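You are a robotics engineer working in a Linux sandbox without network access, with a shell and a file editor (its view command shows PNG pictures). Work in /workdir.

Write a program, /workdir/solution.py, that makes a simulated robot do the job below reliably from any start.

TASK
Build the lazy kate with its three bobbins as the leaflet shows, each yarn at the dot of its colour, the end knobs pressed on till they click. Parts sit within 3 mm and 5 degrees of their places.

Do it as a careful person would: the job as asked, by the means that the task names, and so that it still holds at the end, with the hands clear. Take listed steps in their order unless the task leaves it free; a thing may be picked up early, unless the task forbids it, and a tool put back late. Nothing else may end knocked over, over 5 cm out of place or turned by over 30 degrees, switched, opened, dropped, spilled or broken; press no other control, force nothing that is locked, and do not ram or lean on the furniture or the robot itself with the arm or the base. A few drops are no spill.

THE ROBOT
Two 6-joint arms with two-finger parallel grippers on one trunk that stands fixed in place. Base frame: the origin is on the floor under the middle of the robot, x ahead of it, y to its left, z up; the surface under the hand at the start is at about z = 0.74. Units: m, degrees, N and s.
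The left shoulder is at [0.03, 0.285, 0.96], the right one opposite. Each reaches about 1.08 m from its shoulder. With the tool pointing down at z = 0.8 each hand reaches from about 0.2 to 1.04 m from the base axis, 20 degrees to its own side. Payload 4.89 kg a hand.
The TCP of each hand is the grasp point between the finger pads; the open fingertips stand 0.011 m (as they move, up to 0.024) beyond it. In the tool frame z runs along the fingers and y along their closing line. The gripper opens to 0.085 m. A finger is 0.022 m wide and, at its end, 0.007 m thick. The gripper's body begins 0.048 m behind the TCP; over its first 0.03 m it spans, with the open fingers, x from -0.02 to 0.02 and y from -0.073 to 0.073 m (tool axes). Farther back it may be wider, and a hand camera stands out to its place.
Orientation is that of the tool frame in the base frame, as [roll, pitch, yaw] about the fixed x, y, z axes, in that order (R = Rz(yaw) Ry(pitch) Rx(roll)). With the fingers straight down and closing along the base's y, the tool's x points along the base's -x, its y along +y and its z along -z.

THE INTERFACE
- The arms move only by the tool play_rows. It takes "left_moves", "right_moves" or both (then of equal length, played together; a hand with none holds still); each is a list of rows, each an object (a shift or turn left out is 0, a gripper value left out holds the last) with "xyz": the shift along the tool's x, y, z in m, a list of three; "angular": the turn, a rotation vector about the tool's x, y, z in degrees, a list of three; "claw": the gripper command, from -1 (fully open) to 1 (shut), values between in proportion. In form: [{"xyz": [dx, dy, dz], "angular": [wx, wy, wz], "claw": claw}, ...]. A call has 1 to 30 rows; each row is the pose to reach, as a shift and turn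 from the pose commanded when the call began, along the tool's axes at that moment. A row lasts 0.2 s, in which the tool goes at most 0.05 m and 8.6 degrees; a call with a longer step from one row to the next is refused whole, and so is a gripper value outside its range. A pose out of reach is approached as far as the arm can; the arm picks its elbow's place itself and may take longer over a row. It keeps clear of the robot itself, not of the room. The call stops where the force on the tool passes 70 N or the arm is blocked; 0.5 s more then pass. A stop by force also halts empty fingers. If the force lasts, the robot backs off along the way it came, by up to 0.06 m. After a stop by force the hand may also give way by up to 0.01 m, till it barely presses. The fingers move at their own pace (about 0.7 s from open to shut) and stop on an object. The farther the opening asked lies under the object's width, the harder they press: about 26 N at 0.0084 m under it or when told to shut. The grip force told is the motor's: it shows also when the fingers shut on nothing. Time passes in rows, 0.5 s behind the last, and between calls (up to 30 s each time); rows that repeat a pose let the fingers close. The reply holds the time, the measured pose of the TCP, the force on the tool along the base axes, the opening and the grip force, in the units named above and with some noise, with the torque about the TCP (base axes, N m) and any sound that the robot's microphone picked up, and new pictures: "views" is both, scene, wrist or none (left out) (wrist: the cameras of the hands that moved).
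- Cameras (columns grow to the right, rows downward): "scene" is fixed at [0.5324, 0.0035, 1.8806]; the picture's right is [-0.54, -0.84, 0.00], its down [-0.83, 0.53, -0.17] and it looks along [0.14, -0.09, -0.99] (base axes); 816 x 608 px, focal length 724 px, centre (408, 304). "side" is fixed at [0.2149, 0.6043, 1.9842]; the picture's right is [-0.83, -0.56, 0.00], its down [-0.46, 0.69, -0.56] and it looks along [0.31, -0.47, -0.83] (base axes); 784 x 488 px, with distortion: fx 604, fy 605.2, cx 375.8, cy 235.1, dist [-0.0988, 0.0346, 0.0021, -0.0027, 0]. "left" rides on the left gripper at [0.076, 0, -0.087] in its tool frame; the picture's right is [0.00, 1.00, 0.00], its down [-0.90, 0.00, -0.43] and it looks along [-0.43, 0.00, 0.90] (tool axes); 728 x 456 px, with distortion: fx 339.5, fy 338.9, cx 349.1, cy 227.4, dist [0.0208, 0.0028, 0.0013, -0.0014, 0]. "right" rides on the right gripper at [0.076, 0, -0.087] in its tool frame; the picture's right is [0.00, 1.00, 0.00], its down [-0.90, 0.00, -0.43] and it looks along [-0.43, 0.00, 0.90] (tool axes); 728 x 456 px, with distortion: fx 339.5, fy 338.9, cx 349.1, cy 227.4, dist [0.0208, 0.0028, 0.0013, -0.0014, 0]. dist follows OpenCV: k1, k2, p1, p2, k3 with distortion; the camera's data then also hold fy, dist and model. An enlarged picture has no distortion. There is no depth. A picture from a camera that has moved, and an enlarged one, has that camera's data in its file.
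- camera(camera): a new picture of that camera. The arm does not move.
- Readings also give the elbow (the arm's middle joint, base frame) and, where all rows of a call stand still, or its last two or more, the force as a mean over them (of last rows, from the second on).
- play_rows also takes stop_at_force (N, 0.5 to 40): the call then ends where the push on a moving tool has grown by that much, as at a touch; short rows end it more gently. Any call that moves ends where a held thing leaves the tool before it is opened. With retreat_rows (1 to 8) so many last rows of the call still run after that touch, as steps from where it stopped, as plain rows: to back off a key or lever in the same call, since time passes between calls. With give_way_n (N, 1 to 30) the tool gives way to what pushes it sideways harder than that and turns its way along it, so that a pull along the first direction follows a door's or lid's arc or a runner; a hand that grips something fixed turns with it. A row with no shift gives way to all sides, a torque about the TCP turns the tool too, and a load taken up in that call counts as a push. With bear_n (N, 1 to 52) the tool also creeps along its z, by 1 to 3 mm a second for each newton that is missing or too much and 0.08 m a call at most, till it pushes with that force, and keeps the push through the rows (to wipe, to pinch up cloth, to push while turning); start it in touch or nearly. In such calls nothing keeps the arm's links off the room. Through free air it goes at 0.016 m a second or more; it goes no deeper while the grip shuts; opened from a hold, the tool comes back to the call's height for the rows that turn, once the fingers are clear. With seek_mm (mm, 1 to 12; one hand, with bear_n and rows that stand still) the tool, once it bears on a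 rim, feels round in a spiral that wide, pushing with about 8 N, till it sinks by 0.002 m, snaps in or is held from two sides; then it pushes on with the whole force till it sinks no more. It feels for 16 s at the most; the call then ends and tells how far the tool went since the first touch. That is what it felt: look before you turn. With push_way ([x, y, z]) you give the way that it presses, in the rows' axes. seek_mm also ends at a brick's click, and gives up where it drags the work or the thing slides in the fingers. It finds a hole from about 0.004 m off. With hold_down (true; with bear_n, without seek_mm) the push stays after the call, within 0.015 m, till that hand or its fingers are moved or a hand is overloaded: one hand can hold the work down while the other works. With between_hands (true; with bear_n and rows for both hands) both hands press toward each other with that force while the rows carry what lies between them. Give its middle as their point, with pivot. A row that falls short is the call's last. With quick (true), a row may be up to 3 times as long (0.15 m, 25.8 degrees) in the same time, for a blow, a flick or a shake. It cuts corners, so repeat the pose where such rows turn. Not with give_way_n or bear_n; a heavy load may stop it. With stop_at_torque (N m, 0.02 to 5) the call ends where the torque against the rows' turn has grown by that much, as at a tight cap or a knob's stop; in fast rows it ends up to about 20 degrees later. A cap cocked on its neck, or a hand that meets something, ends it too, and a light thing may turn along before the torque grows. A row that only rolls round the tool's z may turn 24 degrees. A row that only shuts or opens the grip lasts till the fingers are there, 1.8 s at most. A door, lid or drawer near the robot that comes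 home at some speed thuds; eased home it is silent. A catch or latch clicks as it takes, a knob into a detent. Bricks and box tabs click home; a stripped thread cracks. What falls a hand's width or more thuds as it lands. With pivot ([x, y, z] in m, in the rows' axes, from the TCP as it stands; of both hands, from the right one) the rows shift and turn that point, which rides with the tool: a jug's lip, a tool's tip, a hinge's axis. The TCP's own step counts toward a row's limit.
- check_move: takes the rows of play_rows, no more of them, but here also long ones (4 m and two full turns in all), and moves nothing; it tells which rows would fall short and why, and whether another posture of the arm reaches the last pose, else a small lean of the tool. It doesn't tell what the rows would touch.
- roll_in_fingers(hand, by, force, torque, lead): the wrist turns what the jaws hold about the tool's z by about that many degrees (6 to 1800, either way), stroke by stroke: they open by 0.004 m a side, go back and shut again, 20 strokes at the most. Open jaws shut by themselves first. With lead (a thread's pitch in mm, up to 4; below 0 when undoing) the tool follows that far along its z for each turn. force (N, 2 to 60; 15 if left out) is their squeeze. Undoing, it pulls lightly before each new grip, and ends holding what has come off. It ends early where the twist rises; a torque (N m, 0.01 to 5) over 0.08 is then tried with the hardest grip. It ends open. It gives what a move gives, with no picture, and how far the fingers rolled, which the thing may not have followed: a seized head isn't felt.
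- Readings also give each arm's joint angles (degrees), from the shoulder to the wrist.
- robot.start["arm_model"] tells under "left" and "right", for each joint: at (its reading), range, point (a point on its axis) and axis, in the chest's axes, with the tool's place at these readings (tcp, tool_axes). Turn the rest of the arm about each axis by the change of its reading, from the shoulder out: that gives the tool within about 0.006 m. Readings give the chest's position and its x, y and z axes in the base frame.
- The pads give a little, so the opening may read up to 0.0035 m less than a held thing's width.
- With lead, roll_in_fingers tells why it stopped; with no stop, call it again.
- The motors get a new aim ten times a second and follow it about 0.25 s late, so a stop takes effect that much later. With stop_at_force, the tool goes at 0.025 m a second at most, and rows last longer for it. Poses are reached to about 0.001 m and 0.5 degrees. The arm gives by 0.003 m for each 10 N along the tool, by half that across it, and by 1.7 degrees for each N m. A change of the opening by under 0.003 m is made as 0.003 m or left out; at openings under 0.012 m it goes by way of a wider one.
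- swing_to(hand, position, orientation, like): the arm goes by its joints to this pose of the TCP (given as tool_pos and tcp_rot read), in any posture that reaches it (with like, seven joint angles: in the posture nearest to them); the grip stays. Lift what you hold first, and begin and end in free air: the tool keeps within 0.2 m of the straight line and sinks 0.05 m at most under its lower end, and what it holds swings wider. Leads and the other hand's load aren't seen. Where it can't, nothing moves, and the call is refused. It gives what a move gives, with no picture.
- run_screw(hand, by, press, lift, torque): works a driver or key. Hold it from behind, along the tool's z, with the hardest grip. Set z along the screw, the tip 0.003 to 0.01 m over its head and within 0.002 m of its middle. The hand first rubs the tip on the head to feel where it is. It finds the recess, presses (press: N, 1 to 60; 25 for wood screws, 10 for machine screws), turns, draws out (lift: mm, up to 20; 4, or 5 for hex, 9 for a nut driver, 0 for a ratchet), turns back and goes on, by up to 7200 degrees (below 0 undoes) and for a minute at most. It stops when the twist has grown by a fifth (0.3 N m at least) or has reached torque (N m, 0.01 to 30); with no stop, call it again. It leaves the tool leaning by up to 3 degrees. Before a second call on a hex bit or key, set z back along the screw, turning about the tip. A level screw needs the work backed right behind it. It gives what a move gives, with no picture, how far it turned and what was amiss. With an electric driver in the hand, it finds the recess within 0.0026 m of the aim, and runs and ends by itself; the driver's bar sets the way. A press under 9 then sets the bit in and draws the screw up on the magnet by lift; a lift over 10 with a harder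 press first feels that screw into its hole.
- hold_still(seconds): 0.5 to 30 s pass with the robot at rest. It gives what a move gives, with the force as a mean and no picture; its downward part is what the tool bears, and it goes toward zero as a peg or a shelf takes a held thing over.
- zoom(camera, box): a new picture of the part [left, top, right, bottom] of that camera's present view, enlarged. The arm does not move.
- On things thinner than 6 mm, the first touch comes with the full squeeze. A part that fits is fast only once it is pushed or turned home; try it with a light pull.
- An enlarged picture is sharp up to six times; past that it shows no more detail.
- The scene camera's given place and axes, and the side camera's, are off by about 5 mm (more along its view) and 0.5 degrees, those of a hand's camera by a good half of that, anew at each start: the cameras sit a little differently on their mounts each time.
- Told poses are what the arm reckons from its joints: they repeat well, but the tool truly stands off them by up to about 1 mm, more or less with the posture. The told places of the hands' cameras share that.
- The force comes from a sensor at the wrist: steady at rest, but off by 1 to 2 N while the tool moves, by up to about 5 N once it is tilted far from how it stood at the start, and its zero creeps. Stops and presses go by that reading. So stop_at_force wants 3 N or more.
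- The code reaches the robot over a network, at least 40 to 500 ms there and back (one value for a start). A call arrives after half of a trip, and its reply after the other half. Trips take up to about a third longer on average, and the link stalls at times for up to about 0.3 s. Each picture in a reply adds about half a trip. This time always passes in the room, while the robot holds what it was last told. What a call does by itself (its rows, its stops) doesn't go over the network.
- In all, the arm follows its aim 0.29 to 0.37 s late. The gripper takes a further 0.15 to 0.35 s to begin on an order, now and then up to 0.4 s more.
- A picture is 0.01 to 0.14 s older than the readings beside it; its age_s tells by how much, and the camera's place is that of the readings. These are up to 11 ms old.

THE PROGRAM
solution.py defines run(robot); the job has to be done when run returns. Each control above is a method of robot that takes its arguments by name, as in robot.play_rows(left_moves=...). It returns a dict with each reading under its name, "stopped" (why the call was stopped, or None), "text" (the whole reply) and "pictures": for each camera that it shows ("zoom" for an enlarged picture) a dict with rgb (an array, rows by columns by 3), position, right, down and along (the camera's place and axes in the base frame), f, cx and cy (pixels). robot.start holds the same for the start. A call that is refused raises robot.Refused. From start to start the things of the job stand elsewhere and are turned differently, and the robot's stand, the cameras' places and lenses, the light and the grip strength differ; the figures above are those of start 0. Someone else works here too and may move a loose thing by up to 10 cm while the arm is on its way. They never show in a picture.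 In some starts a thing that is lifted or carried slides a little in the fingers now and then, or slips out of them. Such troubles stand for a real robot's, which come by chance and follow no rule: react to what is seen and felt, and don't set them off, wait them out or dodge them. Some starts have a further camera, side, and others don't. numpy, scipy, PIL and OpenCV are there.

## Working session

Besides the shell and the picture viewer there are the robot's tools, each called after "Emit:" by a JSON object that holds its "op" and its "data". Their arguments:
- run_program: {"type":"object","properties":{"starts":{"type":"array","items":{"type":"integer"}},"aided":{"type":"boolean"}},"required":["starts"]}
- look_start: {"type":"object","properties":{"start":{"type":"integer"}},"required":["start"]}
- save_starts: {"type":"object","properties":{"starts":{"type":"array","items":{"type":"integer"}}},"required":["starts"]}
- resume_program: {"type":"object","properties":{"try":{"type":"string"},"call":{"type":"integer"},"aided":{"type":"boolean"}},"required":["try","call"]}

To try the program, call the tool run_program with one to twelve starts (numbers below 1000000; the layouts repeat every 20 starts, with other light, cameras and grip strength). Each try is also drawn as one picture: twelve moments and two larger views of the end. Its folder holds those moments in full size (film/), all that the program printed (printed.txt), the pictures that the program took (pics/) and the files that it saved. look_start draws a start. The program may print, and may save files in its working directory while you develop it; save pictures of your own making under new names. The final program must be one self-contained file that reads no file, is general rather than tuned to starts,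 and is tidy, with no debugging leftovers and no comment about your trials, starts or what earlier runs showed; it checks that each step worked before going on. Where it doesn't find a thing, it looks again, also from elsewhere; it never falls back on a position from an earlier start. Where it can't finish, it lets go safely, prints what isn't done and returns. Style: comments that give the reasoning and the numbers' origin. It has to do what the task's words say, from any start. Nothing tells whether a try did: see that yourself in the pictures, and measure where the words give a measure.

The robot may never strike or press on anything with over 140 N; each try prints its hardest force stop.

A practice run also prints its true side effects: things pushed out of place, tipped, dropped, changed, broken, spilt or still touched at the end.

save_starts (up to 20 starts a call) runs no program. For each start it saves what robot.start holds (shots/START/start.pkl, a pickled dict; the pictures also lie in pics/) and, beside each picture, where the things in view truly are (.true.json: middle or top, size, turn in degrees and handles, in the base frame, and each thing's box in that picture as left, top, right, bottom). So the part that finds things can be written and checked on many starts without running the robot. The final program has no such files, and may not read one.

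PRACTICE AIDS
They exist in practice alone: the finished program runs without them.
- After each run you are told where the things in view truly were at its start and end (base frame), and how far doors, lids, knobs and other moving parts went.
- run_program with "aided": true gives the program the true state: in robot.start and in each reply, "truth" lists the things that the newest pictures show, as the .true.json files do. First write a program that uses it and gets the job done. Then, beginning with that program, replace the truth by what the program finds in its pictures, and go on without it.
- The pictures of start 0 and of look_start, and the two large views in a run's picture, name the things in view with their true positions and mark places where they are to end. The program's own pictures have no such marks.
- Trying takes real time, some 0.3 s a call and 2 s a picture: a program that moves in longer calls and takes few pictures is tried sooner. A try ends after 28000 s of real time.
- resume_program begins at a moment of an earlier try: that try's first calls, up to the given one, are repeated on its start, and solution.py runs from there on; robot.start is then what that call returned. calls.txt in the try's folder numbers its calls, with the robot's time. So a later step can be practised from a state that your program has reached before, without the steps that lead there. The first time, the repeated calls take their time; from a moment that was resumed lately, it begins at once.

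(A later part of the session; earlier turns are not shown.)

```bash
cd /workdir && cat src/f_job.py
```

```text
# ----------------------------------------------------------------- the job

# The leaflet's steps in their order, with how high each layer's top ends over the base. The bar
# rests on the rods' shoulders, 3 mm clear of the flanges.
TOPS = {kind: top * MM for kind, top in
        dict(rod=131, washer=9, whorl=23, core=93, flange=103, bar=118, knob=137).items()}
BITES = {"rod": 61 * MM, "core": 25 * MM, "knob": 15 * MM}     # how far the fingertips reach down a tall part
SAFE_HEIGHT = 0.19          # over the table: the finished kate is 169 mm high
SPARE = 12 * MM             # by so much the fingers open wider than a part
SEEN = 0.2                  # the agreement from which a thing counts as seen
ATTEMPTS = 6


def parking(hand):
    """Drawn back beside the trunk, out of the other arm's way and of the scene camera's view."""
    return Pose([0.33, 0.55 * hand.outward, 1.12], pointing_down(0))


def grasps(thing):
    """The ways to take a thing: (cost, tool pose). Leaning and turning cost a little."""
    shape = thing.shape

    def tool(tips, R):
        return Pose(tips - R[:, 2] * tip_reach(shape.width), R)

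    if thing.lies:
        # Leaning 45 degrees toward its top, the hand can stand it up. From above it can only move it.
        yaw = heading(thing.pose.axis)
        for cost, half, lean, below_top in ((0, 0, 45, min(22 * MM, shape.height / 2)),
                                            *[(6 + abs(lean) / 10, half, lean, shape.height / 2) for half in (0, 180) for lean in (0, -20, 20)]):
            R = pointing_down(yaw + half, lean)
            room = shape.radius - 1.5 * MM - 11 * MM * abs(np.sin(np.radians(lean)))
            if abs(heading(-R[:, 0])) <= 110:
                yield cost, tool(thing.pose(-below_top * UP) + R[:, 2] * min(14 * MM, room / -R[2, 2]), R)
        return
    along = half_turn(heading(thing.pose.R[:, 0]))
    for yaw, lean in itertools.product([along] if shape is BAR else range(-90, 91, 10), (0, -15, 15, -30, 30)):
        # The lower corner of the 22 mm wide fingers stays 2 mm over what the thing stands on.
        bite = min(BITES.get(thing.kind, 1), shape.height - 2 * MM - 11 * MM * abs(np.sin(np.radians(lean))))
        if bite > 4 * MM:
            yield abs(yaw) / 60 + abs(lean) / 5, tool(thing.pose(-bite * UP), swing(UP, thing.pose.axis) @ pointing_down(yaw, lean))


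def opening_for(thing):
    return min(thing.shape.width + SPARE, FULL_OPEN)


class Job:
    def __init__(self, robot):
        self.robot = robot
        self.left, self.right = self.hands = [Hand(robot, "left"), Hand(robot, "right")]
        self.table = Table()
        self.scene_mount = Pose()
        self.yarns = []         # the dots' colours, place by place
        self.clicked = set()

    # Getting about

    def travel(self, hand, *targets, opening=None):
        """Straight up, across over everything, and down through the targets."""
        self.make_way(hand)
        self.fly(hand, *targets, opening=opening)

    def make_way(self, hand):
        self.park(self.left if hand is self.right else self.right)

    def fly(self, hand, *targets, opening=None):
        ends = hand.aim, targets[0]
        height = self.safe_level(hand)
        while True:
            over = [hand.within_reach(end.raised(max(0, height - end.p[2]))) for end in ends]
            way = [over[0].nudged(k * over[0].offset_to(over[1])) for k in np.linspace(0.1, 0.9, 9)]
            if height > 1.1 or not self.table.leaflet or all(clearance(tool, FULL_OPEN, [self.table.leaflet]) > 20 * MM for tool in way):
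                break
            height += 30 * MM
        legs = [via for via, end in zip(over, ends) if via.p[2] > end.p[2] + 3 * MM]
        if hand.aim.p[2] < height - 40 * MM:        # ease off the surface, or out of a socket
            hand.move(hand.aim.raised(24 * MM), *legs, *targets, step=[12 * MM] + [FAST] * (len(legs) + len(targets)), opening=opening)
        else:
            hand.move(*legs, *targets, opening=opening)

    def safe_level(self, hand):
        """The TCP's height at which the fingers and their load, however turned, pass over everything."""
        return self.table.level + SAFE_HEIGHT + (np.linalg.norm(hand.load.hull, axis=1).max() if hand.load else tip_reach(0))

    def park(self, hand):
        if np.linalg.norm(hand.pose.p - parking(hand).p) > 30 * MM:
            self.fly(hand, parking(hand))

    def holder(self):
        return next((hand for hand in self.hands if hand.load), None)

    # Finding the base and the parts

    def scene(self):
        for hand in self.hands:
            self.park(hand)
        return View(self.robot.camera(camera="scene")["pictures"]["scene"], self.scene_mount)

    def hand_charts(self):
        """Wide views from the hands, for what the scene camera does not show."""
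        for hand, x, y in itertools.product(self.hands, (0.62, 0.8), (0.4, 0.1)):
            self.travel(hand, hand.within_reach(Pose([x, y * hand.outward, self.table.level + 0.34], pointing_down(0))))
            yield Chart(hand.look())

    def prepare(self):
        """Measure the base and, on it, how each camera truly sits. Then list the parts."""
        self.table = table = Table()
        for chart in itertools.chain([Chart(self.scene())], self.hand_charts()):
            table.leaflet = table.leaflet or chart.leaflet(table.level)
            table.find_base(chart)
            if table.base:
                break
        else:
            raise Setback("the base is not to be seen")
        views = self.calibrate(self.right) + self.calibrate(self.left)
        table.level = table.base.p[2] - BASE.height

        # Of the three dots, blue has the most blue against red, and yellow the least blue against green.
        tints = np.median([tint_of(view.sample(view.blurred(1.5), view.project(table.base(DOTS)))) for view in views], axis=0)
        blue, yellow = np.argmax(tints[:, 1] - tints[:, 0]), np.argmin(tints[:, 1])
        if blue == yellow or np.ptp(tints[:, 1]) < 0.5:
            raise Setback("the dots' colours are unclear")
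        self.yarns = ["blue" if place == blue else "yellow" if place == yellow else "red" for place in range(3)]

        view = self.scene()
        seen, score = fit([view], BASE, [table.base], grid(24 * MM, 2 * MM), 2 * MM, [10 * MM, 10 * MM, 15 * MM, 0.5, 0.5, 1])
        if score > SEEN:
            view.camera = table.base * seen.inverse() * view.camera
            self.scene_mount = view.told.inverse() * view.camera
        table.leaflet = None
        table.survey(Chart(view))

    def calibrate(self, hand):
        """Five views of the base, from different sides and angles, fix both its pose and the camera's mount."""
        base, views, matches = self.table.base, [], []
        for yaw, lean, distance, off in ((0, 0, 0.34, 17), (-70, 0, 0.28, 17), (0, 20, 0.28, 10), (70, 0, 0.28, 17), (0, -20, 0.28, 22)):
            self.travel(hand, hand.within_reach(camera_on(base.p, pointing_down(yaw, lean), distance, off)), opening=FULL_OPEN)
            view = hand.look(base.p, 0.11 if views else 0.15)
            turns = [0] if views else [by + half for by in (-3, -1.5, 0, 1.5, 3) for half in (0, 180)]
            poses = [resting(BASE, turn(UP, by) @ base.R, base(BASE.middle), base.p[2] - BASE.height) for by in turns]
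            seen, score = fit([view], BASE, poses, grid((10 if views else 24) * MM, 1.5 * MM), 1.5 * MM, [5 * MM] * 3 + [0.5, 0.5, 1])
            if score < SEEN:
                raise Setback("the base is not where it was")
            if not views:
                base = Pose(seen.p, turn(UP, heading(seen.R[:, 0])))
            views.append(view)
            matches.append(view.match(BASE, seen, 1.5, 0.7))

        def unpack(x):
            return Pose().nudged(x[:6]), base.nudged(np.r_[x[6:9], 0, 0, x[9]])

        def errors(x):
            mount, pose = unpack(x)
            return np.concatenate([misfit(view, m, pose, view.told * mount) * np.sqrt(m[3]) for view, m in zip(views, matches)])

        best = least_squares(errors, np.zeros(10), loss="soft_l1", f_scale=0.2, x_scale=1e-3)
        if np.median(abs(best.fun)) > 0.8:      # pixels; views that agree leave about 0.3
            raise Setback("the views of the base disagree")
        hand.mount, self.table.base = unpack(best.x)
        return views

    def sight_base(self, hand, points, margin):
        """Correct the base's place from a picture of the part round these points."""
        base = self.table.base
        poses = [base.nudged(np.radians([0, 0, 0, 0, 0, by])) for by in (0, -2, 2)]
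        base, score = fit([hand.look(points, margin)], BASE, poses, grid(12 * MM, 1.2 * MM), 1.2 * MM, [3 * MM, 3 * MM, 0, 0, 0, 2])
        if score < SEEN:
            raise Setback("the base is not where it was")
        self.table.base = base

    def look_round(self, attempt):
        """After a setback nothing is taken to be where it was."""
        hand, table = self.holder(), self.table
        if hand:        # a load stays over the table, so its own camera has to do
            R = pointing_down((0, 40, -40)[attempt % 3])
            self.travel(hand, hand.within_reach(Pose(table.base([0, 0, 0.33]) + [0.03, 0, 0], R)))
            table.find_base(Chart(hand.look()))
            self.sight_base(hand, table.base.p, 0.15)
            return
        for chart in itertools.chain([Chart(self.scene())], self.hand_charts() if attempt > 2 else []):
            table.find_base(chart)
            table.survey(chart)

    def locate(self, views, thing, span):
        """A loose thing's pose from close views. Which level it rests on is tried out too."""
        shape, doubt = thing.shape, [2 * MM, 2 * MM, MM, 1, 1, 3]
        floors = self.table.floors(thing.middle, 25 * MM)

        def guesses(turns, floors):
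            for R, floor in itertools.product(turns, floors):
                height = resting(shape, R, thing.middle, floor)(shape.middle)[2]
                yield resting(shape, R, views[0].at_height(thing.middle, height), floor)

        if thing.kind == "rod" and not thing.lies:
            shape, poses = rod_top(ROD.height - SOCKET_DEPTH), [thing.pose]
        elif thing.lies or shape is BAR:
            poses = guesses([turn(UP, by) @ thing.pose.R for by in np.arange(-8, 8.1, 1 if shape is BAR else 4)], floors)
        else:
            poses = guesses([np.eye(3)], floors)
        pose, score = fit(views, shape, poses, grid(span, MM), MM, doubt)
        if thing.kind in ("washer", "whorl", "flange") and (len(floors) > 1 or score < 1.5 * SEEN):
            # A disc at a tray's edge may hang over it.
            turns = [turn(turn(UP, way)[0], by) for way in range(0, 360, 30) for by in (10, 20, 30)]
            leaning = fit(views, shape, guesses(turns, [min(floors)]), grid(span, 1.5 * MM), 1.5 * MM, [3 * MM] * 3 + [8, 8, 0])
            if leaning[1] > 1.15 * score:
                pose, score = leaning
        if score < SEEN:
            raise Setback(f"the {thing.name} is not where it was")
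        if angle_between(pose.axis, UP) < 4:
            pose = Pose(pose.p, swing(pose.axis, UP) @ pose.R)
        return Thing(thing.name, pose, thing.score)

    # Taking and putting down

    def options(self, hand, thing, place):
        """The grasps as (rating, gap to other things, tool pose), the best first.

        A tight gap counts against a grasp, and so does an arm that is stretched, here or at the thing's place."""
        others = [other for other in self.table.things() if other.distance(thing.middle) < 0.25]
        rated = []
        for cost, tool in sorted(grasps(thing), key=lambda grasp: grasp[0]):
            if rated and cost > min(option[0] for option in rated) + 3.1:
                break
            gap = clearance(tool, opening_for(thing), others)
            stretch = hand.overreach(tool) + (0 if thing.lies else self.stance(hand, Load.taken(thing, tool), place)[0])
            rated.append((cost + stretch / (2 * MM) + max(0, 7 - gap / MM) + 10 * (gap < MM), gap, tool))
        return sorted(rated, key=lambda option: option[0])

    def pick(self, name, place):
        """Go to the likeliest such part, measure it from high up and again from just above, and grip it."""
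        table = self.table
        listed = sorted([thing for thing in table.loose if thing.name == name], key=lambda thing: -thing.score)
        if not listed:
            raise Setback(f"no {name} is to be seen")
        thing = listed[0]
        table.loose.remove(thing)
        hand = min(self.hands, key=lambda hand: self.options(hand, thing, place)[0][0] - 5 * hand.outward * (thing.middle - table.base.p)[1])
        self.make_way(hand)

        def approach():
            _, gap, grasp = next((option for option in self.options(hand, thing, place) if hand.reaches(option[2])), (0, 0, None))
            if grasp is None:
                raise Setback(f"the {name} is out of reach")
            tips = gripper(round(opening_for(thing) / MM))[1]
            hover = grasp.raised(thing.hull[:, 2].max() + 12 * MM - grasp(tips)[:, 2].min())
            return grasp, gap, hover, hand.within_reach(hover.raised(max(0.11, self.safe_level(hand) - hover.p[2])))

        def hover_over(hover, high):
            if clearance(hover, opening_for(thing), table.things()) < 2 * MM:
                raise Setback(f"there is no room for the hand over the {name}")
            hand.move(*[high] * int(np.linalg.norm(hand.aim.offset_to(hover)[3:]) > np.radians(5)), hover)

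        grasp, gap, hover, high = approach()
        self.travel(hand, high, opening=opening_for(thing))
        views = [hand.look(thing.hull, 20 * MM)]
        thing = self.locate(views, thing, 14 * MM)
        grasp, gap, hover, high = approach()
        hover_over(hover, high)
        views.append(hand.look(thing.hull, 8 * MM))
        thing = self.locate(views, thing, 4 * MM)
        grasp, gap, hover, high = approach()
        if gap < 0.8 * MM:
            raise Setback(f"there is no room for the fingers at the {name}")
        if np.linalg.norm(hand.aim.offset_to(hover) * [1, 1, 0, 0.1, 0.1, 0.1]) > 1.5 * MM:
            hover_over(hover, high)
        hand.move(grasp, step=5 * MM, stop_at_force=8)
        if hand.pose.p[2] > grasp.p[2] + 3 * MM:
            raise Setback(f"the fingers met something on their way to the {name}")
        hand.move(hand.aim, opening=0)
        if not hand.grips(thing.shape):
            hand.move(hand.aim, opening=opening_for(thing))
            raise Setback(f"the fingers did not close on the {name}")
        hand.load = Load.taken(thing, hand.pose)
        return hand

    def release(self, hand):
        """Open, and rise clear."""
        opening, hand.load = opening_for(hand.load), None
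        high = hand.within_reach(hand.aim.raised(max(50 * MM, self.safe_level(hand) - hand.aim.p[2])))
        hand.move(hand.aim, hand.aim.raised(24 * MM), high, step=[FAST, 12 * MM, FAST], opening=opening)

    def put_down(self, hand, place):
        """Stand the load on a free spot; or, if the grip does not allow that, lay it where a better grip can be had."""
        load, table = hand.load, self.table
        turns = [load.upright(yaw) if load.tilt < 55 else turn(UP, yaw - heading(-hand.aim.R[:, 0])) @ hand.aim.R for yaw in (0, 45, -45, 90, -90)]
        for spot, R in itertools.product(table.free_spots([0.68, 0.3 * hand.outward]), turns):
            floor = table.floors(spot, 0)[0]
            thing = Thing(load.name, resting(load.shape, R @ load.pose.R, spot, floor))
            others = [other for other in table.things() if other.hull[:, 2].max() > floor + 2 * MM]
            if table.floors(spot, 8 * MM + np.abs(thing.hull - spot)[:, :2].max()) != [floor] or min(other.distance(thing.hull).min() for other in others) < 18 * MM:
                continue
            tool = thing.pose * load.pose.inverse()
            if clearance(tool, opening_for(load), others) > 8 * MM and self.options(hand, thing, place)[0][0] < (8 if load.tilt < 55 else 2) and hand.reaches(tool):
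                self.travel(hand, tool.raised(15 * MM))
                hand.move(tool.raised(-8 * MM), step=2.5 * MM, stop_at_force=4)
                self.release(hand)
                table.loose.append(thing)
                return
        raise Setback(f"there is no room to put the {load.name} down")

    # Putting together

    def gauge(self, hand):
        """Measure how the load sits in the fingers, since it may have slid or tipped there."""
        held = hand.carried()
        shape = held.shape.squashed(1, hand.opening / held.shape.width, 1) if held.kind == "washer" else held.shape
        view = hand.look(held.hull, 12 * MM, at_load=True)
        axes, doubt = hand.pose.R.T, [1.5 * MM] * 3 + [1.5] * 3
        pose, score = fit([view], shape, [held.pose], grid(np.array([0.5, 1.5, 2.5]) * MM, 0.5 * MM, axes), 0.5 * MM, doubt)
        grip = hand.pose * Pose([0, 0, tip_reach(hand.opening) - min(BITES.get(held.kind, 0), 38 * MM) / 2])
        tick = 2 * MM / np.linalg.norm(held.hull - grip.p, axis=1).max()        # moves its far end by 2 mm
        tipped = [grip.nudged(np.r_[0, 0, 0, axes[1] * by]) * grip.inverse() * held.pose for by in grid(0.3, tick, [[1]])[:, 0]]
        slid = fit([view], shape, tipped, grid(np.array([8, 14]) * MM, 1.5 * MM, axes[::2]), 1.5 * MM, doubt)
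        if slid[1] > 1.15 * score:
            pose, score = slid
        if score < SEEN:
            raise Setback(f"the {held.name} is not seen clearly in the fingers")
        hand.load = Load(held.name, hand.pose.inverse() * pose)

    def bare_length(self, place):
        """How much of the rod still shows."""
        return TOPS["rod"] - max([0] + [pose.p[2] for (name, at), pose in self.table.built.items()
                                        if name != "rod" and (at == place or name == "bar")])

    def stance(self, hand, load, place):
        """Where to hold a load so that the camera sees both it and its place: (overreach, yaw, tool pose).

        A rod waits 55 mm over its hole; the rest 30 mm over the rod's tip and 35 mm aside."""
        base, stances = self.table.base, []
        for yaw in [half_turn(heading(base.R[:, 0]))] if load.kind == "bar" else (0, 30, -30, 60, -60, 90, -90):
            over = load.over(base(PLACES[place] + (55 * MM if load.kind == "rod" else TOPS["rod"] + 30 * MM) * UP), yaw)
            inward = np.copysign(1, turn(UP, yaw)[:, 1] @ (hand.shoulder - base.p))
            aside = {"rod": [0, 0, 0], "bar": [15, 35 * inward, 0]}.get(load.kind, [35, 0, 0])
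            waiting = over.shifted(turn(UP, yaw) @ aside * MM)
            stances.append((max(hand.overreach(over), hand.overreach(waiting)), yaw, waiting))
        return min(stances, key=lambda stance: stance[0])

    def sight_tip(self, hand, place):
        tip, length = self.table.base * Pose(PLACES[place] + TOPS["rod"] * UP), min(self.bare_length(place), 45 * MM)
        view = hand.look([tip.p, tip(-length * UP)], 14 * MM)
        tip, score = fit([view], rod_top(length), [tip], grid(5 * MM, 0.4 * MM), 0.4 * MM, [2 * MM, 2 * MM, 0.3 * MM, 0.5, 0.5, 0])
        if score < SEEN:
            raise Setback("a rod's tip is not where it should be")
        return tip.p

    def lower(self, hand, entry, depth, needed, within):
        """Feel the load down from the pose where it enters, by depth at the most. Fails short of needed."""
        hand.move(entry.raised(22 * MM), entry.raised(12 * MM), step=[FAST, 10 * MM])
        hand.line_up(entry, hand.load.foot, within)
        start = hand.aim.raised(entry.p[2] - hand.pose.p[2])
        hand.move(start.raised(2 * MM), start.raised(-min(6 * MM, depth)), start.raised(-depth),
                  step=[4 * MM, 1.6 * MM, 5 * MM if depth > 30 * MM else 2.5 * MM], stop_at_force=7)
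        if entry.p[2] - hand.pose.p[2] < needed:
            raise Setback(f"the {hand.load.name} did not go in")

    def insert(self, hand, place):
        """Stand a rod in its hole, or lead another part down its rod as far as the hand has room."""
        _, yaw, waiting = self.stance(hand, hand.load, place)
        self.travel(hand, hand.within_reach(waiting))
        self.gauge(hand)
        load = hand.load
        if load.kind == "rod":
            self.sight_base(hand, self.table.base(PLACES[place]), 75 * MM)
            return self.lower(hand, load.over(self.table.base(PLACES[place]), yaw), HOLE_DEPTH + 3 * MM, HOLE_DEPTH - 4 * MM, 0.5 * MM)
        if load.kind == "bar":
            yaw += half_turn(yaw - heading(load.upright(yaw) @ load.pose.R[:, 0]))
        entry, depth = load.over(self.sight_tip(hand, place), yaw), self.bare_length(place) + MM
        while depth > 10 * MM and clearance(entry.raised(-depth), opening_for(load), self.table.kate()) < 2.5 * MM:
            depth -= 2 * MM
        if load.kind == "knob":        # it meets its catch 11 mm down
            self.lower(hand, entry, depth, 8 * MM, 0.35 * MM)
        else:
            self.lower(hand, entry, depth, min(depth - 3 * MM, 20 * MM), 0.4 * MM if load.kind == "bar" else MM)

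    def confirm(self, hand, name, place):
        """See that the part sits at its place and height, if need be from several sides."""
        thing = Thing(name, self.table.base * Pose(PLACES[place] + TOPS[name.split()[-1]] * UP))
        shape = rod_top(TOPS["rod"]) if name == "rod" else thing.shape
        for yaw in (None, 0, 60, -60):
            if yaw is not None or name == "bar":
                above = thing.pose.p * [1, 1, 0] + (self.safe_level(hand) + 50 * MM) * UP
                self.travel(hand, hand.within_reach(Pose(above, pointing_down(yaw or 0))))
            view = hand.look(thing.pose(shape.hull), 12 * MM)
            pose, score = fit([view], shape, [thing.pose], grid(np.array([1.6, 1.6, 4]) * MM, 0.8 * MM, np.eye(3)), 0.8 * MM, [MM, MM, 2 * MM, 1, 1, 1])
            if score > SEEN and np.all(abs(pose.p - thing.pose.p) < np.array([3, 3, 4.5]) * MM):
                return self.table.base.inverse() * thing.pose
        raise Setback(f"the {name} is not seen in its place")

    def add(self, name, place):
        hand = self.holder() or self.pick(name, place)
        for _ in range(2):      # a part that lay on its side is stood up, after being moved if need be
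            if hand.load.tilt > 38:
                self.put_down(hand, place)
                hand = self.pick(name, place)
        self.insert(hand, place)
        self.release(hand)
        self.table.built[name, place] = self.confirm(hand, name, place)
        if not self.table.missing(name):
            self.table.loose = [thing for thing in self.table.loose if thing.name != name]

    def press(self, place):
        """The pads would slide along a knob before it clicks, so the shut fingertips push on its top."""
        top = self.table.base(PLACES[place] + TOPS["knob"] * UP)
        hand = min(self.hands, key=lambda hand: np.linalg.norm(hand.pose.p - top))
        for lean in (0, -15, -30):      # leaning back, the arm reaches farther, and pushes with the fingertips' edge
            R = pointing_down(heading(top - hand.shoulder), lean)
            tool = Pose(top - R @ [11 * MM if lean else 0, 0, tip_reach(0)], R)
            if not hand.overreach(tool.raised(25 * MM)):
                break
        self.travel(hand, tool.raised(8 * MM), opening=0)
        # The arm gives 3 mm for each 10 N, so the rows have to lead well past the knob's top.
        hand.move(tool.raised(-18 * MM), step=1.5 * MM, stop_at_force=36)
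        clicked = hand.heard_click()
        hand.move(tool.raised(25 * MM))
        if not clicked:
            raise Setback("a knob did not click")
        self.clicked.add(place)

    def persist(self, step, *arguments):
        for attempt in range(ATTEMPTS):
            try:
                if attempt and step != self.prepare:
                    self.look_round(attempt)
                return step(*arguments)
            except (Setback, self.robot.Refused) as setback:
                print("Setback:", setback)
        raise Setback(f"{ATTEMPTS} attempts failed")

    def build(self):
        self.persist(self.prepare)
        for kind in TOPS:
            parts = [(f"{self.yarns[place]} core" if kind == "core" else kind, place) for place in ([1] if kind == "bar" else range(3))]
            # A lying part goes last, when the others have left room to stand it up.
            for name, place in sorted(parts, key=lambda part: any(thing.lies for thing in self.table.loose if thing.name == part[0])):
                self.persist(self.add, name, place)
                if kind == "knob":
                    self.persist(self.press, place)


def run(robot):
    job = Job(robot)
    try:
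        job.build()
        print("The lazy kate is built.")
    except Setback as setback:
        print("Not done:", setback, sorted(job.table.built))
        if job.holder():
            job.put_down(job.holder(), 1)
    for hand in job.hands:
        job.park(hand)
```

```bash
cd /workdir && cat src/e_hand.py src/z_log.py
```

```text
# ------------------------------------------------------------------ moving

FULL_OPEN = 85 * MM
CAMERA_AT = np.array([76, 0, -87]) * MM     # the hand camera in the tool frame
FAST = 45 * MM                              # a row's length in free air; 50 mm are allowed
STRETCH = 0.9                               # from the first joint's axis to the wrist, nearly straight (arm_model)


class Setback(Exception):
    """A step went otherwise than planned. The job then looks round and tries again."""


def pointing_down(yaw, lean=0):
    """At yaw 0 the fingers close along y and the camera is on the robot's side. A lean above 0 lifts that side."""
    return turn(UP, yaw) @ turn([0, 1, 0], lean) @ np.diag([-1.0, 1.0, -1.0])


def camera_on(point, R, distance, off):
    """The tool pose of orientation R whose camera sees point from distance, off degrees from the tool's z."""
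    ray = np.array([-np.sin(np.radians(off)), 0, np.cos(np.radians(off))])
    return Pose(point - R @ (CAMERA_AT + distance * ray), R)


def tip_reach(opening):
    """How far the fingertips stand beyond the TCP: they ride on 57 mm links, 11 mm out when open, 24 when shut."""
    return 0.024 - 0.057 + np.sqrt(0.057 ** 2 - (opening / 2 - 0.006) ** 2)


@functools.lru_cache(maxsize=None)
def gripper(millimetres):
    """The gripper at this opening, as boxes (the camera's first) and as points on them, in the tool frame.

    The spans (mm) are the task's figures, filled in from pictures of the hand."""
    gap, tip = millimetres / 2, tip_reach(millimetres * MM) / MM
    spans = [((62, 100), (-14, 14), (-118, -80)), ((-56, -31), (-18, 18), (-124, -80)),
             ((-42, 42), (-42, 42), (-300, -95)), ((-20, 20), (-73, 73), (-100, -48))]
    for side in (-1, 1):
        spans += [((-11, 11), (side * gap, side * (gap + 7.5)), (tip - 38, tip)),
                  ((-9, 9), (side * (gap + 7.5), side * (gap + 15)), (tip - 42, tip - 6)),
                  ((-18, 18), (side * gap, side * (gap + 38)), (tip - 65, tip - 41))]
    boxes, points = [], []
    for span in np.sort(spans):
        size = np.ptp(span, axis=1)
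        boxes.append((Board(size), Pose(np.r_[span[:2].mean(axis=1), span[2, 1]] * MM)))
        lattice = np.array(list(itertools.product(*[np.linspace(*ends, min(8, 2 + int(s / 6))) for ends, s in zip(span, size)])))
        points.append(lattice[np.any(np.isclose(lattice[..., None], span), axis=(1, 2))] * MM)
    return boxes, np.concatenate(points)


def clearance(tool, opening, things):
    """The least gap between the gripper and those things that reach up to it."""
    boxes, points = gripper(round(opening / MM))
    points = tool(points)
    things = [thing for thing in things if thing.hull[:, 2].max() > points[:, 2].min()]
    if not things:
        return 1.0
    hulls = tool.inverse()(np.concatenate([thing.hull for thing in things]))
    return min([thing.distance(points).min() for thing in things] + [box.distance(hulls - at.p).min() for box, at in boxes])


class Load(Thing):
    """A thing in the fingers, placed in the tool frame."""

    def __init__(self, name, pose):
        super().__init__(name, pose)
        self.foot = pose(-self.shape.height * UP)
        self.tilt = angle_between(pose.axis, -UP)

    @classmethod
    def taken(cls, thing, tool):
        """The flat pads centre the thing, and square it to their closing line."""
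        pose = tool.inverse() * thing.pose
        axis = unit(pose.axis * [1, 0, 1])
        R = np.column_stack([np.cross([0, 1, 0], axis), [0, 1, 0], axis])
        return cls(thing.name, Pose(pose(thing.shape.middle) * [1, 0, 1] - R @ thing.shape.middle, R))

    def upright(self, yaw):
        """The tool's orientation, about yaw, in which the load stands upright."""
        R = pointing_down(yaw)
        return swing(R @ self.pose.axis, UP) @ R

    def over(self, point, yaw):
        """The tool's pose in which the load stands upright with its lower end at point."""
        R = self.upright(yaw)
        return Pose(point - R @ self.foot, R)


class Hand:
    def __init__(self, robot, side):
        self.robot, self.side = robot, side
        self.outward = 1 if side == "left" else -1
        self.shoulder = np.array([0.06, 0.42 * self.outward, 0.96])     # where the first two joints' axes cross
        self.read(robot.start)
        self.aim = self.pose        # the commanded pose, from which rows are reckoned
        self.lens = View(robot.start["pictures"][side])
        self.eye = self.pose.inverse() * self.lens.told
        self.mount = Pose()
        self.load = None

    def read(self, reply):
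        self.reply = reply
        self.pose = Pose(reply[self.side + "_tool_pos"],
                         Rotation.from_euler("xyz", reply[self.side + "_tcp_rot"], degrees=True).as_matrix())
        self.opening = reply[self.side + "_width"]

    def rows_to(self, targets, step):
        """Poses that lead from the aim through the targets, 8 degrees and a step (one, or one a target) apart at most."""
        poses, last = [], self.aim
        for target, step in zip(targets, np.broadcast_to(step, len(targets))):
            six = last.offset_to(target)
            count = int(np.ceil(max(np.linalg.norm(six[:3]) / step, np.degrees(np.linalg.norm(six[3:])) / 8, 1e-6)))
            poses += [last.nudged(six * k / count) for k in range(1, count + 1)]
            last = target
        return poses

    def row(self, pose):
        relative = self.aim.inverse() * pose
        return {"xyz": relative.p.tolist(), "angular": Rotation.from_matrix(relative.R).as_rotvec(degrees=True).tolist()}

    def move(self, *targets, step=FAST, opening=None, **feel):
        """Go through the targets, and come to rest. With options to feel its way by, the move may end early."""
        poses = self.rows_to(targets, step)
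        poses += poses[-1:] * (not feel)
        for first in range(0, len(poses), 30):
            part = poses[first:first + 30]
            rows = [self.row(pose) for pose in part]
            if opening is not None:
                rows[0]["claw"] = float(np.clip(1 - 2 * opening / FULL_OPEN, -1, 1))
            self.read(self.robot.play_rows(**{self.side + "_moves": rows}, **feel))
            self.aim = part[-1]
            if self.reply["stopped"]:
                break
        # The arm's own aim shifts unseen where it stops or falls short, so ours is drawn toward the readings.
        error = self.aim.offset_to(self.pose)
        astray = self.reply["stopped"] or np.linalg.norm(error[:3]) > 5 * MM or np.linalg.norm(error[3:]) > np.radians(2)
        self.aim = self.pose if astray else self.aim.nudged(0.4 * error)
        if self.load and not self.grips(self.load.shape):
            lost, self.load = self.load, None
            raise Setback(f"the {lost.name} has left the fingers")
        if astray and not feel:
            raise Setback(f"the {self.side} arm did not arrive: {self.reply['stopped']}")

    def grips(self, shape):
        """Whether the opening fits the shape; pads and rubber give by a few millimetres."""
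        return -2.5 * MM < shape.width - self.opening < min(6 * MM, 0.2 * shape.width)

    def heard_click(self):
        return any(line.startswith("heard") and ("snap" in line or "click" in line) for line in self.reply["text"].splitlines())

    def line_up(self, target, point, within):
        """Steer out what joint friction leaves between a point of the tool and its place in target.

        The tool sinks 2 mm with each correction, so that no joint has to reverse for the way down."""
        for _ in range(4):
            error = (self.pose * Pose(point)).offset_to(target * Pose(point)) * [1, 1, 0, 1, 1, 1]
            if np.linalg.norm(error[:2]) < within and abs(error[5]) < within / 0.1:
                break
            self.move((self.aim * Pose(point)).nudged(0.7 * error).raised(-2 * MM) * Pose(-point))

    def overreach(self, pose):
        """By how much the arm would be stretched too far."""
        wrist = pose([0, 0, -0.242]) - self.shoulder
        return max(0, np.hypot(*wrist[:2]) - np.sqrt(STRETCH ** 2 - wrist[2] ** 2))

    def within_reach(self, pose):
        """The pose, drawn in level toward the shoulder as far as need be."""
        return pose.shifted(unit((self.shoulder - pose([0, 0, -0.242])) * [1, 1, 0]) * self.overreach(pose))

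    def reaches(self, pose):
        return self.overreach(pose) < 30 * MM and "fall short" not in self.robot.check_move(**{self.side + "_moves": [self.row(pose)]})["text"]

    def carried(self):
        return Thing(self.load.name, self.pose * self.load.pose)

    def look(self, points=None, margin=0, at_load=False):
        """A picture: the whole view, or the part round these points, at most six times enlarged."""
        if points is None:
            picture = self.robot.camera(camera=self.side)["pictures"][self.side]
        else:
            camera = self.pose * self.eye * self.mount
            ways = np.vstack([camera.R.T[:2], -camera.R.T[:2]])
            pixels = self.lens.project(np.reshape(points, (-1, 1, 3)) + margin * ways, camera).reshape(-1, 2)
            pixels = np.clip(pixels, 0, self.lens.size)
            half = self.lens.size * np.clip(np.max(np.ptp(pixels, axis=0) / self.lens.size), 1 / 6, 0.98) / 2
            middle = np.clip((pixels.min(0) + pixels.max(0)) / 2, half, self.lens.size - half)
            picture = self.robot.zoom(camera=self.side, box=np.r_[middle - half, middle + half].tolist())["pictures"]["zoom"]
        view = View(picture, self.mount)
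        view.blockers = [(box, self.pose * at) for box, at in gripper(round(self.opening / MM))[0][1:]]
        if self.load and not at_load:
            view.blockers.append((self.load.shape, self.carried().pose))
        return view
import sys,time,traceback
np.set_printoptions(precision=4,suppress=True,linewidth=200)
_F=open('log.txt','w')
def LOG(*a): print(*a,file=_F,flush=True)
_move=Hand.move
def move(h,*t,**o):
    try: return _move(h,*t,**o)
    finally:
        r=h.reply;extra=[l for l in r['text'].split('\n') if not l.startswith(('left','right','chest','time'))]
        LOG('  ',h.side[0],r['time'],sys._getframe(1).f_code.co_name,np.round(t[-1].p,4),'e',np.round((h.pose.p-t[-1].p)*1000,1),np.degrees(t[-1].offset_to(h.pose)[3:]).round(1),'F',r[h.side+'_force'],'w',h.opening,{k:v for k,v in o.items() if k!='step'} or '',[e[:160] for e in extra] or '')
Hand.move=move
_fit=fit
def fit(views,shape,poses,shifts,step,doubt):
    t0=time.process_time();poses=list(poses);p,s=_fit(views,shape,poses,shifts,step,doubt);g=poses[len(poses)//2]
    LOG('    fit',sys._getframe(1).f_code.co_name,f'{s:.2f}',p.p,'d',((p.p-g.p)*1000).round(1),'lean',np.degrees(p.axis[:2]).round(1),f'n{len(poses)} {time.process_time()-t0:.1f}s');return p,s
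def _wrap(name,after=None):
    f=getattr(Job,name)
    def g(self,*a):
        if not after: LOG('==',name,[x for x in a if isinstance(x,(str,int))])
        try: r=f(self,*a)
        except Setback as e: LOG('!!',name,e);raise
        if after: LOG('   ',name,after(self,r,*a))
        return r
    setattr(Job,name,g)
def _things(s,*a): return ' | '.join(f"{t.name} {t.middle.round(3)} {t.score:.2f}{' L' if t.lies else ''}" for t in s.table.things())
for n in('add','press','put_down'):_wrap(n)
_wrap('prepare',lambda s,r:(s.yarns,s.table.level,_things(s)));_wrap('look_round',lambda s,r,a:_things(s))
_wrap('calibrate',lambda s,r,h:(h.mount.p*1000,Rotation.from_matrix(h.mount.R).as_rotvec(degrees=True),s.table.base.p,heading(s.table.base.R[:,0])))
_wrap('options',lambda s,r,h,t,p:f'{h.side} yaw {heading(-r[0][2].R[:,0]):.0f} lean {angle_between(r[0][2].axis,-UP):.0f} rating {r[0][0]:.1f} gap {r[0][1]*1000:.1f}')
_wrap('gauge',lambda s,r,h:f'{(h.load.pose.p*1000).round(1)} {np.degrees(h.load.pose.axis[:2]).round(1)}')
_wrap('pick',lambda s,h,n,p:f'{(h.load.pose.p*1000).round(1)} {np.degrees(h.load.pose.axis[:2]).round(1)}')
_wrap('lower',lambda s,r,h,e,d,*a:f'depth {(e.p[2]-h.pose.p[2])*1000:.1f} of {d*1000:.1f} off {((e(h.load.foot)-h.pose(h.load.foot))[:2]*1000).round(1)}')
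_run=run
def run(robot):
    try: _run(robot)
    except Exception: LOG(traceback.format_exc());raise
ATTEMPTS=3
```

```bash
cd /workdir && cat src/a_head.py src/b_shapes.py src/c_view.py
```

```text
import copy
import functools
import itertools

import cv2
import numpy as np
from scipy.optimize import least_squares
from scipy.spatial.transform import Rotation

MM = 0.001
UP = np.array([0.0, 0.0, 1.0])


# ---------------------------------------------------------------- geometry

def unit(v):
    v = np.asarray(v, float)
    return v / np.maximum(np.linalg.norm(v, axis=-1, keepdims=True), 1e-12)


def turn(axis, degrees):
    return Rotation.from_rotvec(unit(axis) * np.radians(degrees)).as_matrix()


def angle_between(a, b):
    return float(np.degrees(np.arccos(np.clip(unit(a) @ unit(b), -1, 1))))


def heading(v):
    return float(np.degrees(np.arctan2(v[1], v[0])))


def half_turn(degrees):
    """The same line's heading between -90 and 90."""
    return (degrees + 90) % 180 - 90


def swing(a, b):
    """The smallest rotation that takes direction a to direction b."""
    axis = np.cross(a, b)
    if np.linalg.norm(axis) < 1e-9:
        axis = np.cross(a, [0.6, 0.8, 0.1])
    return turn(axis, angle_between(a, b))


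class Pose:
    """A rigid placement: pose(points) maps the thing's own axes to the outer frame."""

    def __init__(self, p=(0, 0, 0), R=None):
        self.p = np.array(p, float)
        self.R = np.eye(3) if R is None else np.array(R, float)

    def __call__(self, points):
        return np.asarray(points, float) @ self.R.T + self.p

    def __mul__(self, other):
        return Pose(self(other.p), self.R @ other.R)

    def inverse(self):
        return Pose(-self.p @ self.R, self.R.T)

    def shifted(self, by):
        return Pose(self.p + by, self.R)

    def raised(self, by):
        return self.shifted(UP * by)

    def nudged(self, six):
        """Shifted and turned (radians, about its own origin) along the outer axes."""
        return Pose(self.p + six[:3], Rotation.from_rotvec(six[3:]).as_matrix() @ self.R)

    def offset_to(self, other):
        """The six numbers that nudge this pose into the other."""
        return np.r_[other.p - self.p, Rotation.from_matrix(other.R @ self.R.T).as_rotvec()]

    @property
    def axis(self):
        return self.R[:, 2]


# ------------------------------------------------------------------ shapes
# A shape's origin is the middle of its top face and its z points up. All sizes
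# are in mm, as measured in enlarged pictures of the parts.

def circle(radius, z, centre=(0, 0), count=48):
    """Points, tangents and outward directions round a level circle."""
    a = np.linspace(0, 2 * np.pi, count, endpoint=False)
    out = np.stack([np.cos(a), np.sin(a), 0 * a], 1)
    return radius * out + [centre[0], centre[1], z], np.cross(UP, out), out


def segment(a, b, spacing=4 * MM):
    count = max(2, int(np.linalg.norm(b - a) / spacing))
    along = (np.arange(count)[:, None] + 0.5) / count
    return a + along * (b - a), np.tile(unit(b - a), (count, 1))


def joined(curves):
    return np.concatenate([c[0] for c in curves]), np.concatenate([c[1] for c in curves])


class Turned:
    """A round part, given by its (radius, height) profile from the top's middle outward and down."""

    def __init__(self, *profile, faint=(), smooth=(), sunk=()):
        self.sunk = sunk        # corners of the profile that the rim hides in a view from the side
        self.faint = faint      # corners that only a close look tells from their neighbours
        self.smooth = smooth    # rounded corners, which show only against what lies behind them
        self.profile = np.array(profile, float) * MM
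        self.squash = np.ones(3)
        self.radius = self.profile[:, 0].max()
        self.height = -self.profile[:, 1].min()
        self.width = 2 * self.radius
        self.half = np.array([self.radius, self.radius, self.height / 2])
        self.middle = -self.half[2] * UP
        self.hull = np.concatenate([circle(r, z, count=16)[0] for r, z in self.profile])

    def outline(self, eye, fine):
        """Points and tangents of the edges that show from eye (in the part's own axes)."""
        steps = np.diff(self.profile, axis=0)
        normals = unit(np.stack([-steps[:, 1], steps[:, 0]], 1))
        curves = []
        for i, (r, z) in enumerate(self.profile):
            end_on = unit(eye - z * UP)[2] * np.sign(z - self.middle[2]) > 0.35
            if r > 0 and (fine or i not in self.faint) and (end_on or i not in self.sunk):
                points, tangents, out = circle(r, z, count=int(np.clip(r / MM * 4, 16, 64)))
                facing = [np.sum((nr * out + nz * UP) * (eye - points), 1) > 0 for nr, nz in normals[max(i - 1, 0):i + 1]]
                shown = facing[0] ^ facing[-1] if i in self.smooth else facing[0] | facing[-1]
                curves.append((points[shown], tangents[shown]))
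        for (r0, z0), (r1, z1), (nr, nz) in zip(self.profile, self.profile[1:], normals):
            # A wall's silhouette is where the line of sight grazes it.
            if nr > 0.5 and z0 - z1 > 2 * MM:
                cosine = (r0 + (z0 - eye[2]) * nz / nr) / max(np.hypot(*eye[:2]), 1e-6)
                for side in (-1, 1) if abs(cosine) < 1 else ():
                    a = np.arctan2(eye[1], eye[0]) + side * np.arccos(cosine)
                    out = np.array([np.cos(a), np.sin(a), 0])
                    curves.append(segment(r0 * out + z0 * UP, r1 * out + z1 * UP, 2 * MM))
        return [part * self.squash for part in joined(curves)]

    def squashed(self, *by):
        other = copy.copy(self)
        other.squash = np.array(by, float)
        return other

    def distance(self, points):
        """Signed distance to the enclosing cylinder."""
        return outside([np.hypot(points[..., 0], points[..., 1]) - self.radius,
                        abs(points[..., 2] + self.height / 2) - self.height / 2])


class Board:
    """A box with circles (x, y, radius, z) marked on or bored into its top face."""

    def __init__(self, size, circles=(), middle_y=0, bevel=0):
        self.corner = (np.array(size, float) - bevel) * MM / 2      # an edge shows along the middle of its bevel
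        self.half = np.array(size, float) * MM / 2
        self.middle = np.array([0, middle_y * MM, -self.half[2]])
        self.circles = np.array(circles, float).reshape(-1, 4) * MM
        self.width, self.height = 2 * self.half[1:]
        self.hull = self.middle + self.half * list(itertools.product((-1, 1), repeat=3))

    def outline(self, eye, fine):
        curves = []
        if eye[2] > 0:
            curves += [circle(r, z, (x, y), 24) for x, y, r, z in self.circles]
        for i, j in ((0, 1), (0, 2), (1, 2)):
            for si, sj in itertools.product((-1, 1), repeat=2):
                if max(si * (eye - self.middle)[i] - self.half[i], sj * (eye - self.middle)[j] - self.half[j]) > 0:
                    at, along = np.zeros(3), np.zeros(3)
                    at[[i, j]] = si * self.corner[i], sj * self.corner[j]
                    along[3 - i - j] = self.corner[3 - i - j]
                    curves.append(segment(self.middle + at - along, self.middle + at + along, 8 * MM))
        return joined(curves)

    def distance(self, points):
        return outside(np.moveaxis(abs(points - self.middle) - self.half, -1, 0))


def outside(gaps):
    gaps = np.asarray(gaps)
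    return np.linalg.norm(np.maximum(gaps, 0), axis=0) + np.minimum(gaps.max(axis=0), 0)


def two_ended(height, *profile, **corners):
    """A round part that is the same either way up, from the upper half of its profile."""
    last = 2 * len(profile) - 1
    return Turned(*profile, *[(r, -height - z) for r, z in reversed(profile)],
                  **{kind: which + tuple(last - i for i in which) for kind, which in corners.items()})


def ring(radius, height):
    """A disc with 0.8 mm chamfers, whose 8.6 mm bore has a 1 mm lead-in."""
    return two_ended(height, (4.3, -1), (5.3, 0), (radius - 0.8, 0), (radius, -0.8), faint=(1, 2), sunk=(0,))


def rod_top(length):
    """So much (m) of a rod from its thin end down."""
    shaft = [(3, -25), (4, -25.5), (4, -length / MM)] if length > 26 * MM else [(3, -length / MM)]
    return Turned((0, 0), (1.8, 0), (3, -3), *shaft)


PLACES = np.array([[-95, 0, 0], [0, 0, 0], [95, 0, 0]]) * MM     # the base's holes, 6 mm off its centre line
DOTS = PLACES + [0, -42.1 * MM, 0]
SOCKETS = np.array([[-35, 75, 0], [20, 75, 0], [75, 75, 0]]) * MM    # where the thick tray holds the rods
HOLE_DEPTH = 21 * MM
SOCKET_DEPTH = 22 * MM

BASE = Board((290, 100, 32), [c for x in (-95, 0, 95) for c in ((x, 0, 4.15, -1), (x, -42.1, 9, 0.1))], -6, 0.8)
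BAR = Board((240, 26, 12), [(x, 0, 3.3, 0) for x in (-95, 0, 95)], bevel=0.8)
THICK_TRAY = Board((270, 220, 28), bevel=0.8)
THIN_TRAY = Board((260, 260, 12), bevel=0.8)
LEAFLET = Board((420, 300, 4))
LEAFLET_LEAN = 60
ROD = Turned((0, 0), (1.8, 0), (3, -3), (3, -25), (4, -25.5), (4, -151), (3, -152), (0, -152))
WASHER = ring(15, 9)
WHORL = ring(28, 14)
FLANGE = ring(28, 10)
CORE = two_ended(70, (3.8, 0), (5.25, 0), (6.25, -2.4), (16.8, -1.5), (19, -0.8), (21.2, -3),
                 faint=(1,), smooth=(4, 5), sunk=(0, 1, 2, 3))
KNOB = Turned((0, 0), (9, 0), (11.5, -4.9), (11.5, -17), (9, -19), (0, -19), smooth=(2, 3, 4))

YARNS = ("red", "yellow", "blue")
SHAPES = {"rod": ROD, "washer": WASHER, "whorl": WHORL, "flange": FLANGE, "bar": BAR, "knob": KNOB,
          "base": BASE, "thick tray": THICK_TRAY, "thin tray": THIN_TRAY, "leaflet": LEAFLET,
          **{yarn + " core": CORE for yarn in YARNS}}


class Thing:
    def __init__(self, name, pose, score=1.0):
        self.name, self.pose, self.score = name, pose, score
        self.kind = name.split()[-1]
        self.shape = SHAPES[name]
        self.middle = pose(self.shape.middle)
        self.hull = pose(self.shape.hull)
        self.lies = angle_between(pose.axis, UP) > 60

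    def distance(self, points):
        return self.shape.distance(self.pose.inverse()(points))


# ------------------------------------------------------------------ seeing

class View:
    """A picture with its camera. mount corrects the told camera pose."""

    def __init__(self, picture, mount=Pose()):
        self.rgb = np.ascontiguousarray(picture["rgb"], np.float32)
        axes = np.array([picture["right"], picture["down"], picture["along"]], float).T
        self.told = Pose(picture["position"], Rotation.from_matrix(axes).as_matrix())
        self.camera = self.told * mount
        self.focal = np.array([picture["f"], picture.get("fy", picture["f"])], float)
        self.centre = np.array([picture["cx"], picture["cy"]], float) - 0.5     # told from the first pixel's corner
        self.dist = picture.get("dist")
        self.size = np.array(self.rgb.shape[1::-1])
        self.blockers = []      # (shape, pose) of what may hide the thing looked at
        self._blurred = {}

    def project(self, points, camera=None):
        camera = camera or self.camera
        q = (np.asarray(points, float) - camera.p) @ camera.R
        depth = np.maximum(q[..., 2], 1e-3)
        x, y = np.clip(q[..., 0] / depth, -2, 2), np.clip(q[..., 1] / depth, -2, 2)
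        if self.dist is not None:
            k1, k2, p1, p2, k3 = self.dist
            r = x * x + y * y
            gain = 1 + r * (k1 + r * (k2 + r * k3))
            x, y = x * gain + 2 * p1 * x * y + p2 * (r + 2 * x * x), y * gain + p1 * (r + 2 * y * y) + 2 * p2 * x * y
        return np.stack([x, y], -1) * self.focal + self.centre

    def contains(self, pixels, margin=3):
        return np.all((pixels >= margin) & (pixels <= self.size - 1 - margin), axis=-1)

    def pixel_size(self, point):
        return float((point - self.camera.p) @ self.camera.axis / self.focal[0])

    def at_height(self, point, z):
        """Where the line of sight through point (or each of several) meets the level z."""
        ray = point - self.camera.p
        return self.camera.p + ray * (z - self.camera.p[2]) / ray[..., 2:]

    def hidden(self, points):
        """Whether a blocker (taken as its enclosing box) lies between the camera and each point."""
        hidden = np.zeros(points.shape[:-1], bool)
        for shape, pose in self.blockers:
            back = pose.inverse()
            eye = back(self.camera.p) - shape.middle
            rays = back(points) - shape.middle - eye + 1e-12
            a, b = (-shape.half - eye) / rays, (shape.half - eye) / rays
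            enter, leave = np.minimum(a, b).max(-1), np.maximum(a, b).min(-1)
            hidden |= (enter < leave) & (enter < 1) & (leave > 0)
        return hidden

    def blurred(self, sigma):
        """The smoothed picture, lifted a little so that grain in the dark is no large relative change."""
        if sigma not in self._blurred:
            self._blurred[sigma] = cv2.GaussianBlur(self.rgb, (0, 0), sigma) + 25
        return self._blurred[sigma]

    @staticmethod
    def sample(image, pixels):
        flat = np.asarray(pixels, np.float32).reshape(-1, 2)
        padded = np.pad(flat, ((0, -len(flat) % 1024), (0, 0))).reshape(-1, 1024, 2)
        values = cv2.remap(image, padded, None, cv2.INTER_LINEAR, borderMode=cv2.BORDER_REPLICATE)
        return values.reshape(-1, *image.shape[2:])[:len(flat)].reshape(*pixels.shape[:-1], *image.shape[2:])

    def edges_of(self, shape, pose):
        """The shape's visible edge points (own axes), their pixels and their normals in the picture."""
        points, tangents = shape.outline(pose.inverse()(self.camera.p), self.pixel_size(pose.p) < FINE_PIXEL)
        pixels = self.project(pose(points))
        along = unit(self.project(pose(points + tangents * 1e-4)) - pixels)
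        keep = self.contains(pixels) & ~self.hidden(pose(points))
        return points[keep], pixels[keep], along[keep][:, ::-1] * [1, -1]

    def scores(self, shape, pose, shifts, sigma):
        """How well the picture's edges follow the outline (0 to 1), for each shift of the pose."""
        points, _, normals = self.edges_of(shape, pose)
        if len(points) < 8:
            return np.zeros(len(shifts))
        thin = slice(None, None, 1 + len(points) // 160)
        points, normals = points[thin], normals[thin]
        pixels = self.project(pose(points) + shifts[:, None])
        image = self.blurred(sigma)

        def step(way):
            return np.linalg.norm(np.log(self.sample(image, pixels + way * sigma) / self.sample(image, pixels - way * sigma)), axis=-1)

        across, along = step(normals), step(normals[:, ::-1] * [1, -1])
        # Texture and crossing edges change the picture along the outline too, and so earn nothing.
        return np.mean((across - along) / (across + along + EDGE_STEP) * self.contains(pixels), axis=1)

    def match(self, shape, pose, reach, sigma):
        """For each outline point the nearest clear edge within reach pixels across it, with a weight."""
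        points, pixels, normals = self.edges_of(shape, pose)
        if len(points) == 0:
            return points, pixels, normals, np.zeros(0)
        offsets = np.arange(-reach - 1.5, reach + 1.6, 0.5)
        line = pixels[:, None] + offsets[:, None] * normals[:, None]
        side = normals[:, None, ::-1] * [1, -1]
        profile = sum(self.sample(self.blurred(sigma), line + side * k * sigma) for k in (-1.5, 0, 1.5)) / 3
        profile /= profile.mean(axis=1, keepdims=True)      # an edge counts alike in light and shade
        slope = np.linalg.norm(profile[:, 4:] - profile[:, :-4], axis=-1) * sigma
        left, middle, right = slope[:, :-2], slope[:, 1:-1], slope[:, 2:]
        offsets = offsets[3:-3]
        clear = (middle >= left) & (middle > right)
        strength = clear * middle ** 2 / (middle ** 2 + EDGE_STEP ** 2)
        best = np.arange(len(points)), np.argmax(strength * np.exp(-(offsets / reach) ** 2), axis=1)
        fine = 0.25 * (left[best] - right[best]) / np.minimum(left[best] - 2 * middle[best] + right[best], -1e-9)
        return points, pixels + (offsets[best[1]] + np.clip(fine, -0.5, 0.5))[:, None] * normals, normals, strength[best]


EDGE_STEP = 0.08        # a relative change of colour well above the grain: about 5 % in each channel
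FINE_PIXEL = 0.22 * MM  # with pixels under this, both edges of a 0.8 mm chamfer show apart


def grid(span, step, axes=((1, 0, 0), (0, 1, 0))):
    """All shifts up to span (one for all, or one for each axis) along the axes."""
    ticks = [np.arange(-int(s / step), int(s / step) + 1) * step for s in np.broadcast_to(span, len(axes))]
    return np.stack(np.meshgrid(*ticks), -1).reshape(-1, len(axes)) @ np.array(axes, float)


def search(views, shape, poses, shifts, step):
    """The best of the poses under the best of the shifts, which lie step apart; and its score."""
    best = None
    for pose in poses:
        score = np.mean([view.scores(shape, pose, shifts, round(max(0.7, 0.6 * step / view.pixel_size(pose.p)), 1))
                         for view in views], axis=0)
        if best is None or score.max() > best[1]:
            best = pose.shifted(shifts[score.argmax()]), float(score.max())
    return best


def misfit(view, matches, pose, camera=None):
    points, pixels, normals, _ = matches
    return np.sum((view.project(pose(points), camera) - pixels) * normals, axis=1)


def refine(views, shape, pose, doubt, reaches=(4, 3, 2, 1.5, 1.5), prior=None):
    """Fit the outline to the edges. doubt: how far (3 x m, 3 x degrees) the prior pose may be off.

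    Returns the pose and the share of its outline that lies on edges."""
    prior = prior or pose
    doubt = np.array(doubt, float) * np.repeat([1, np.radians(1)], 3) + 1e-7
    share = 0.0
    for reach in reaches:
        matches = [view.match(shape, pose, reach, max(0.7, reach / 4)) for view in views]
        clear = np.concatenate([m[3] for m in matches])
        if len(clear) < 8:
            return pose, 0.0

        def errors(trial):
            return np.concatenate([misfit(view, m, trial) for view, m in zip(views, matches)])

        for _ in range(3):
            error = errors(pose)
            slopes = np.stack([(errors(pose.nudged(d * 1e-5)) - error) / 1e-5 for d in np.eye(6)], 1) * doubt
            # Neighbouring points err together, so each counts as if it were good to 2 pixels only.
            weight = clear / (1 + (3 * error / reach) ** 2) / 2 ** 2
            off = prior.offset_to(pose) / doubt
            pose = pose.nudged(-doubt * np.linalg.solve(slopes.T * weight @ slopes + np.eye(6), slopes.T @ (weight * error) + off))
        pixel = np.concatenate([np.full(len(m[3]), view.pixel_size(pose.p)) for view, m in zip(views, matches)])
        share = float(np.mean(clear * (abs(errors(pose)) < np.maximum(1, 0.25 * MM / pixel))))
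    return pose, share


def agreement(views, shape, pose):
    """The score of the outline as it stands, on a scale (0.25 mm, or the picture's own) that is alike for all fits."""
    return float(np.mean([view.scores(shape, pose, np.zeros((1, 3)), round(max(0.8, 0.25 * MM / view.pixel_size(pose.p)), 1))
                          for view in views]))


def fit(views, shape, poses, shifts, step, doubt):
    """Search, then refine. Returns the pose and its agreement with the pictures."""
    pose, _ = search(views, shape, poses, shifts, step)
    reach = max(3, 1.2 * step / min(view.pixel_size(pose.p) for view in views))
    pose, _ = refine(views, shape, pose, doubt, np.geomspace(reach, 1.5, 5).round(1))
    return pose, agreement(views, shape, pose)
```

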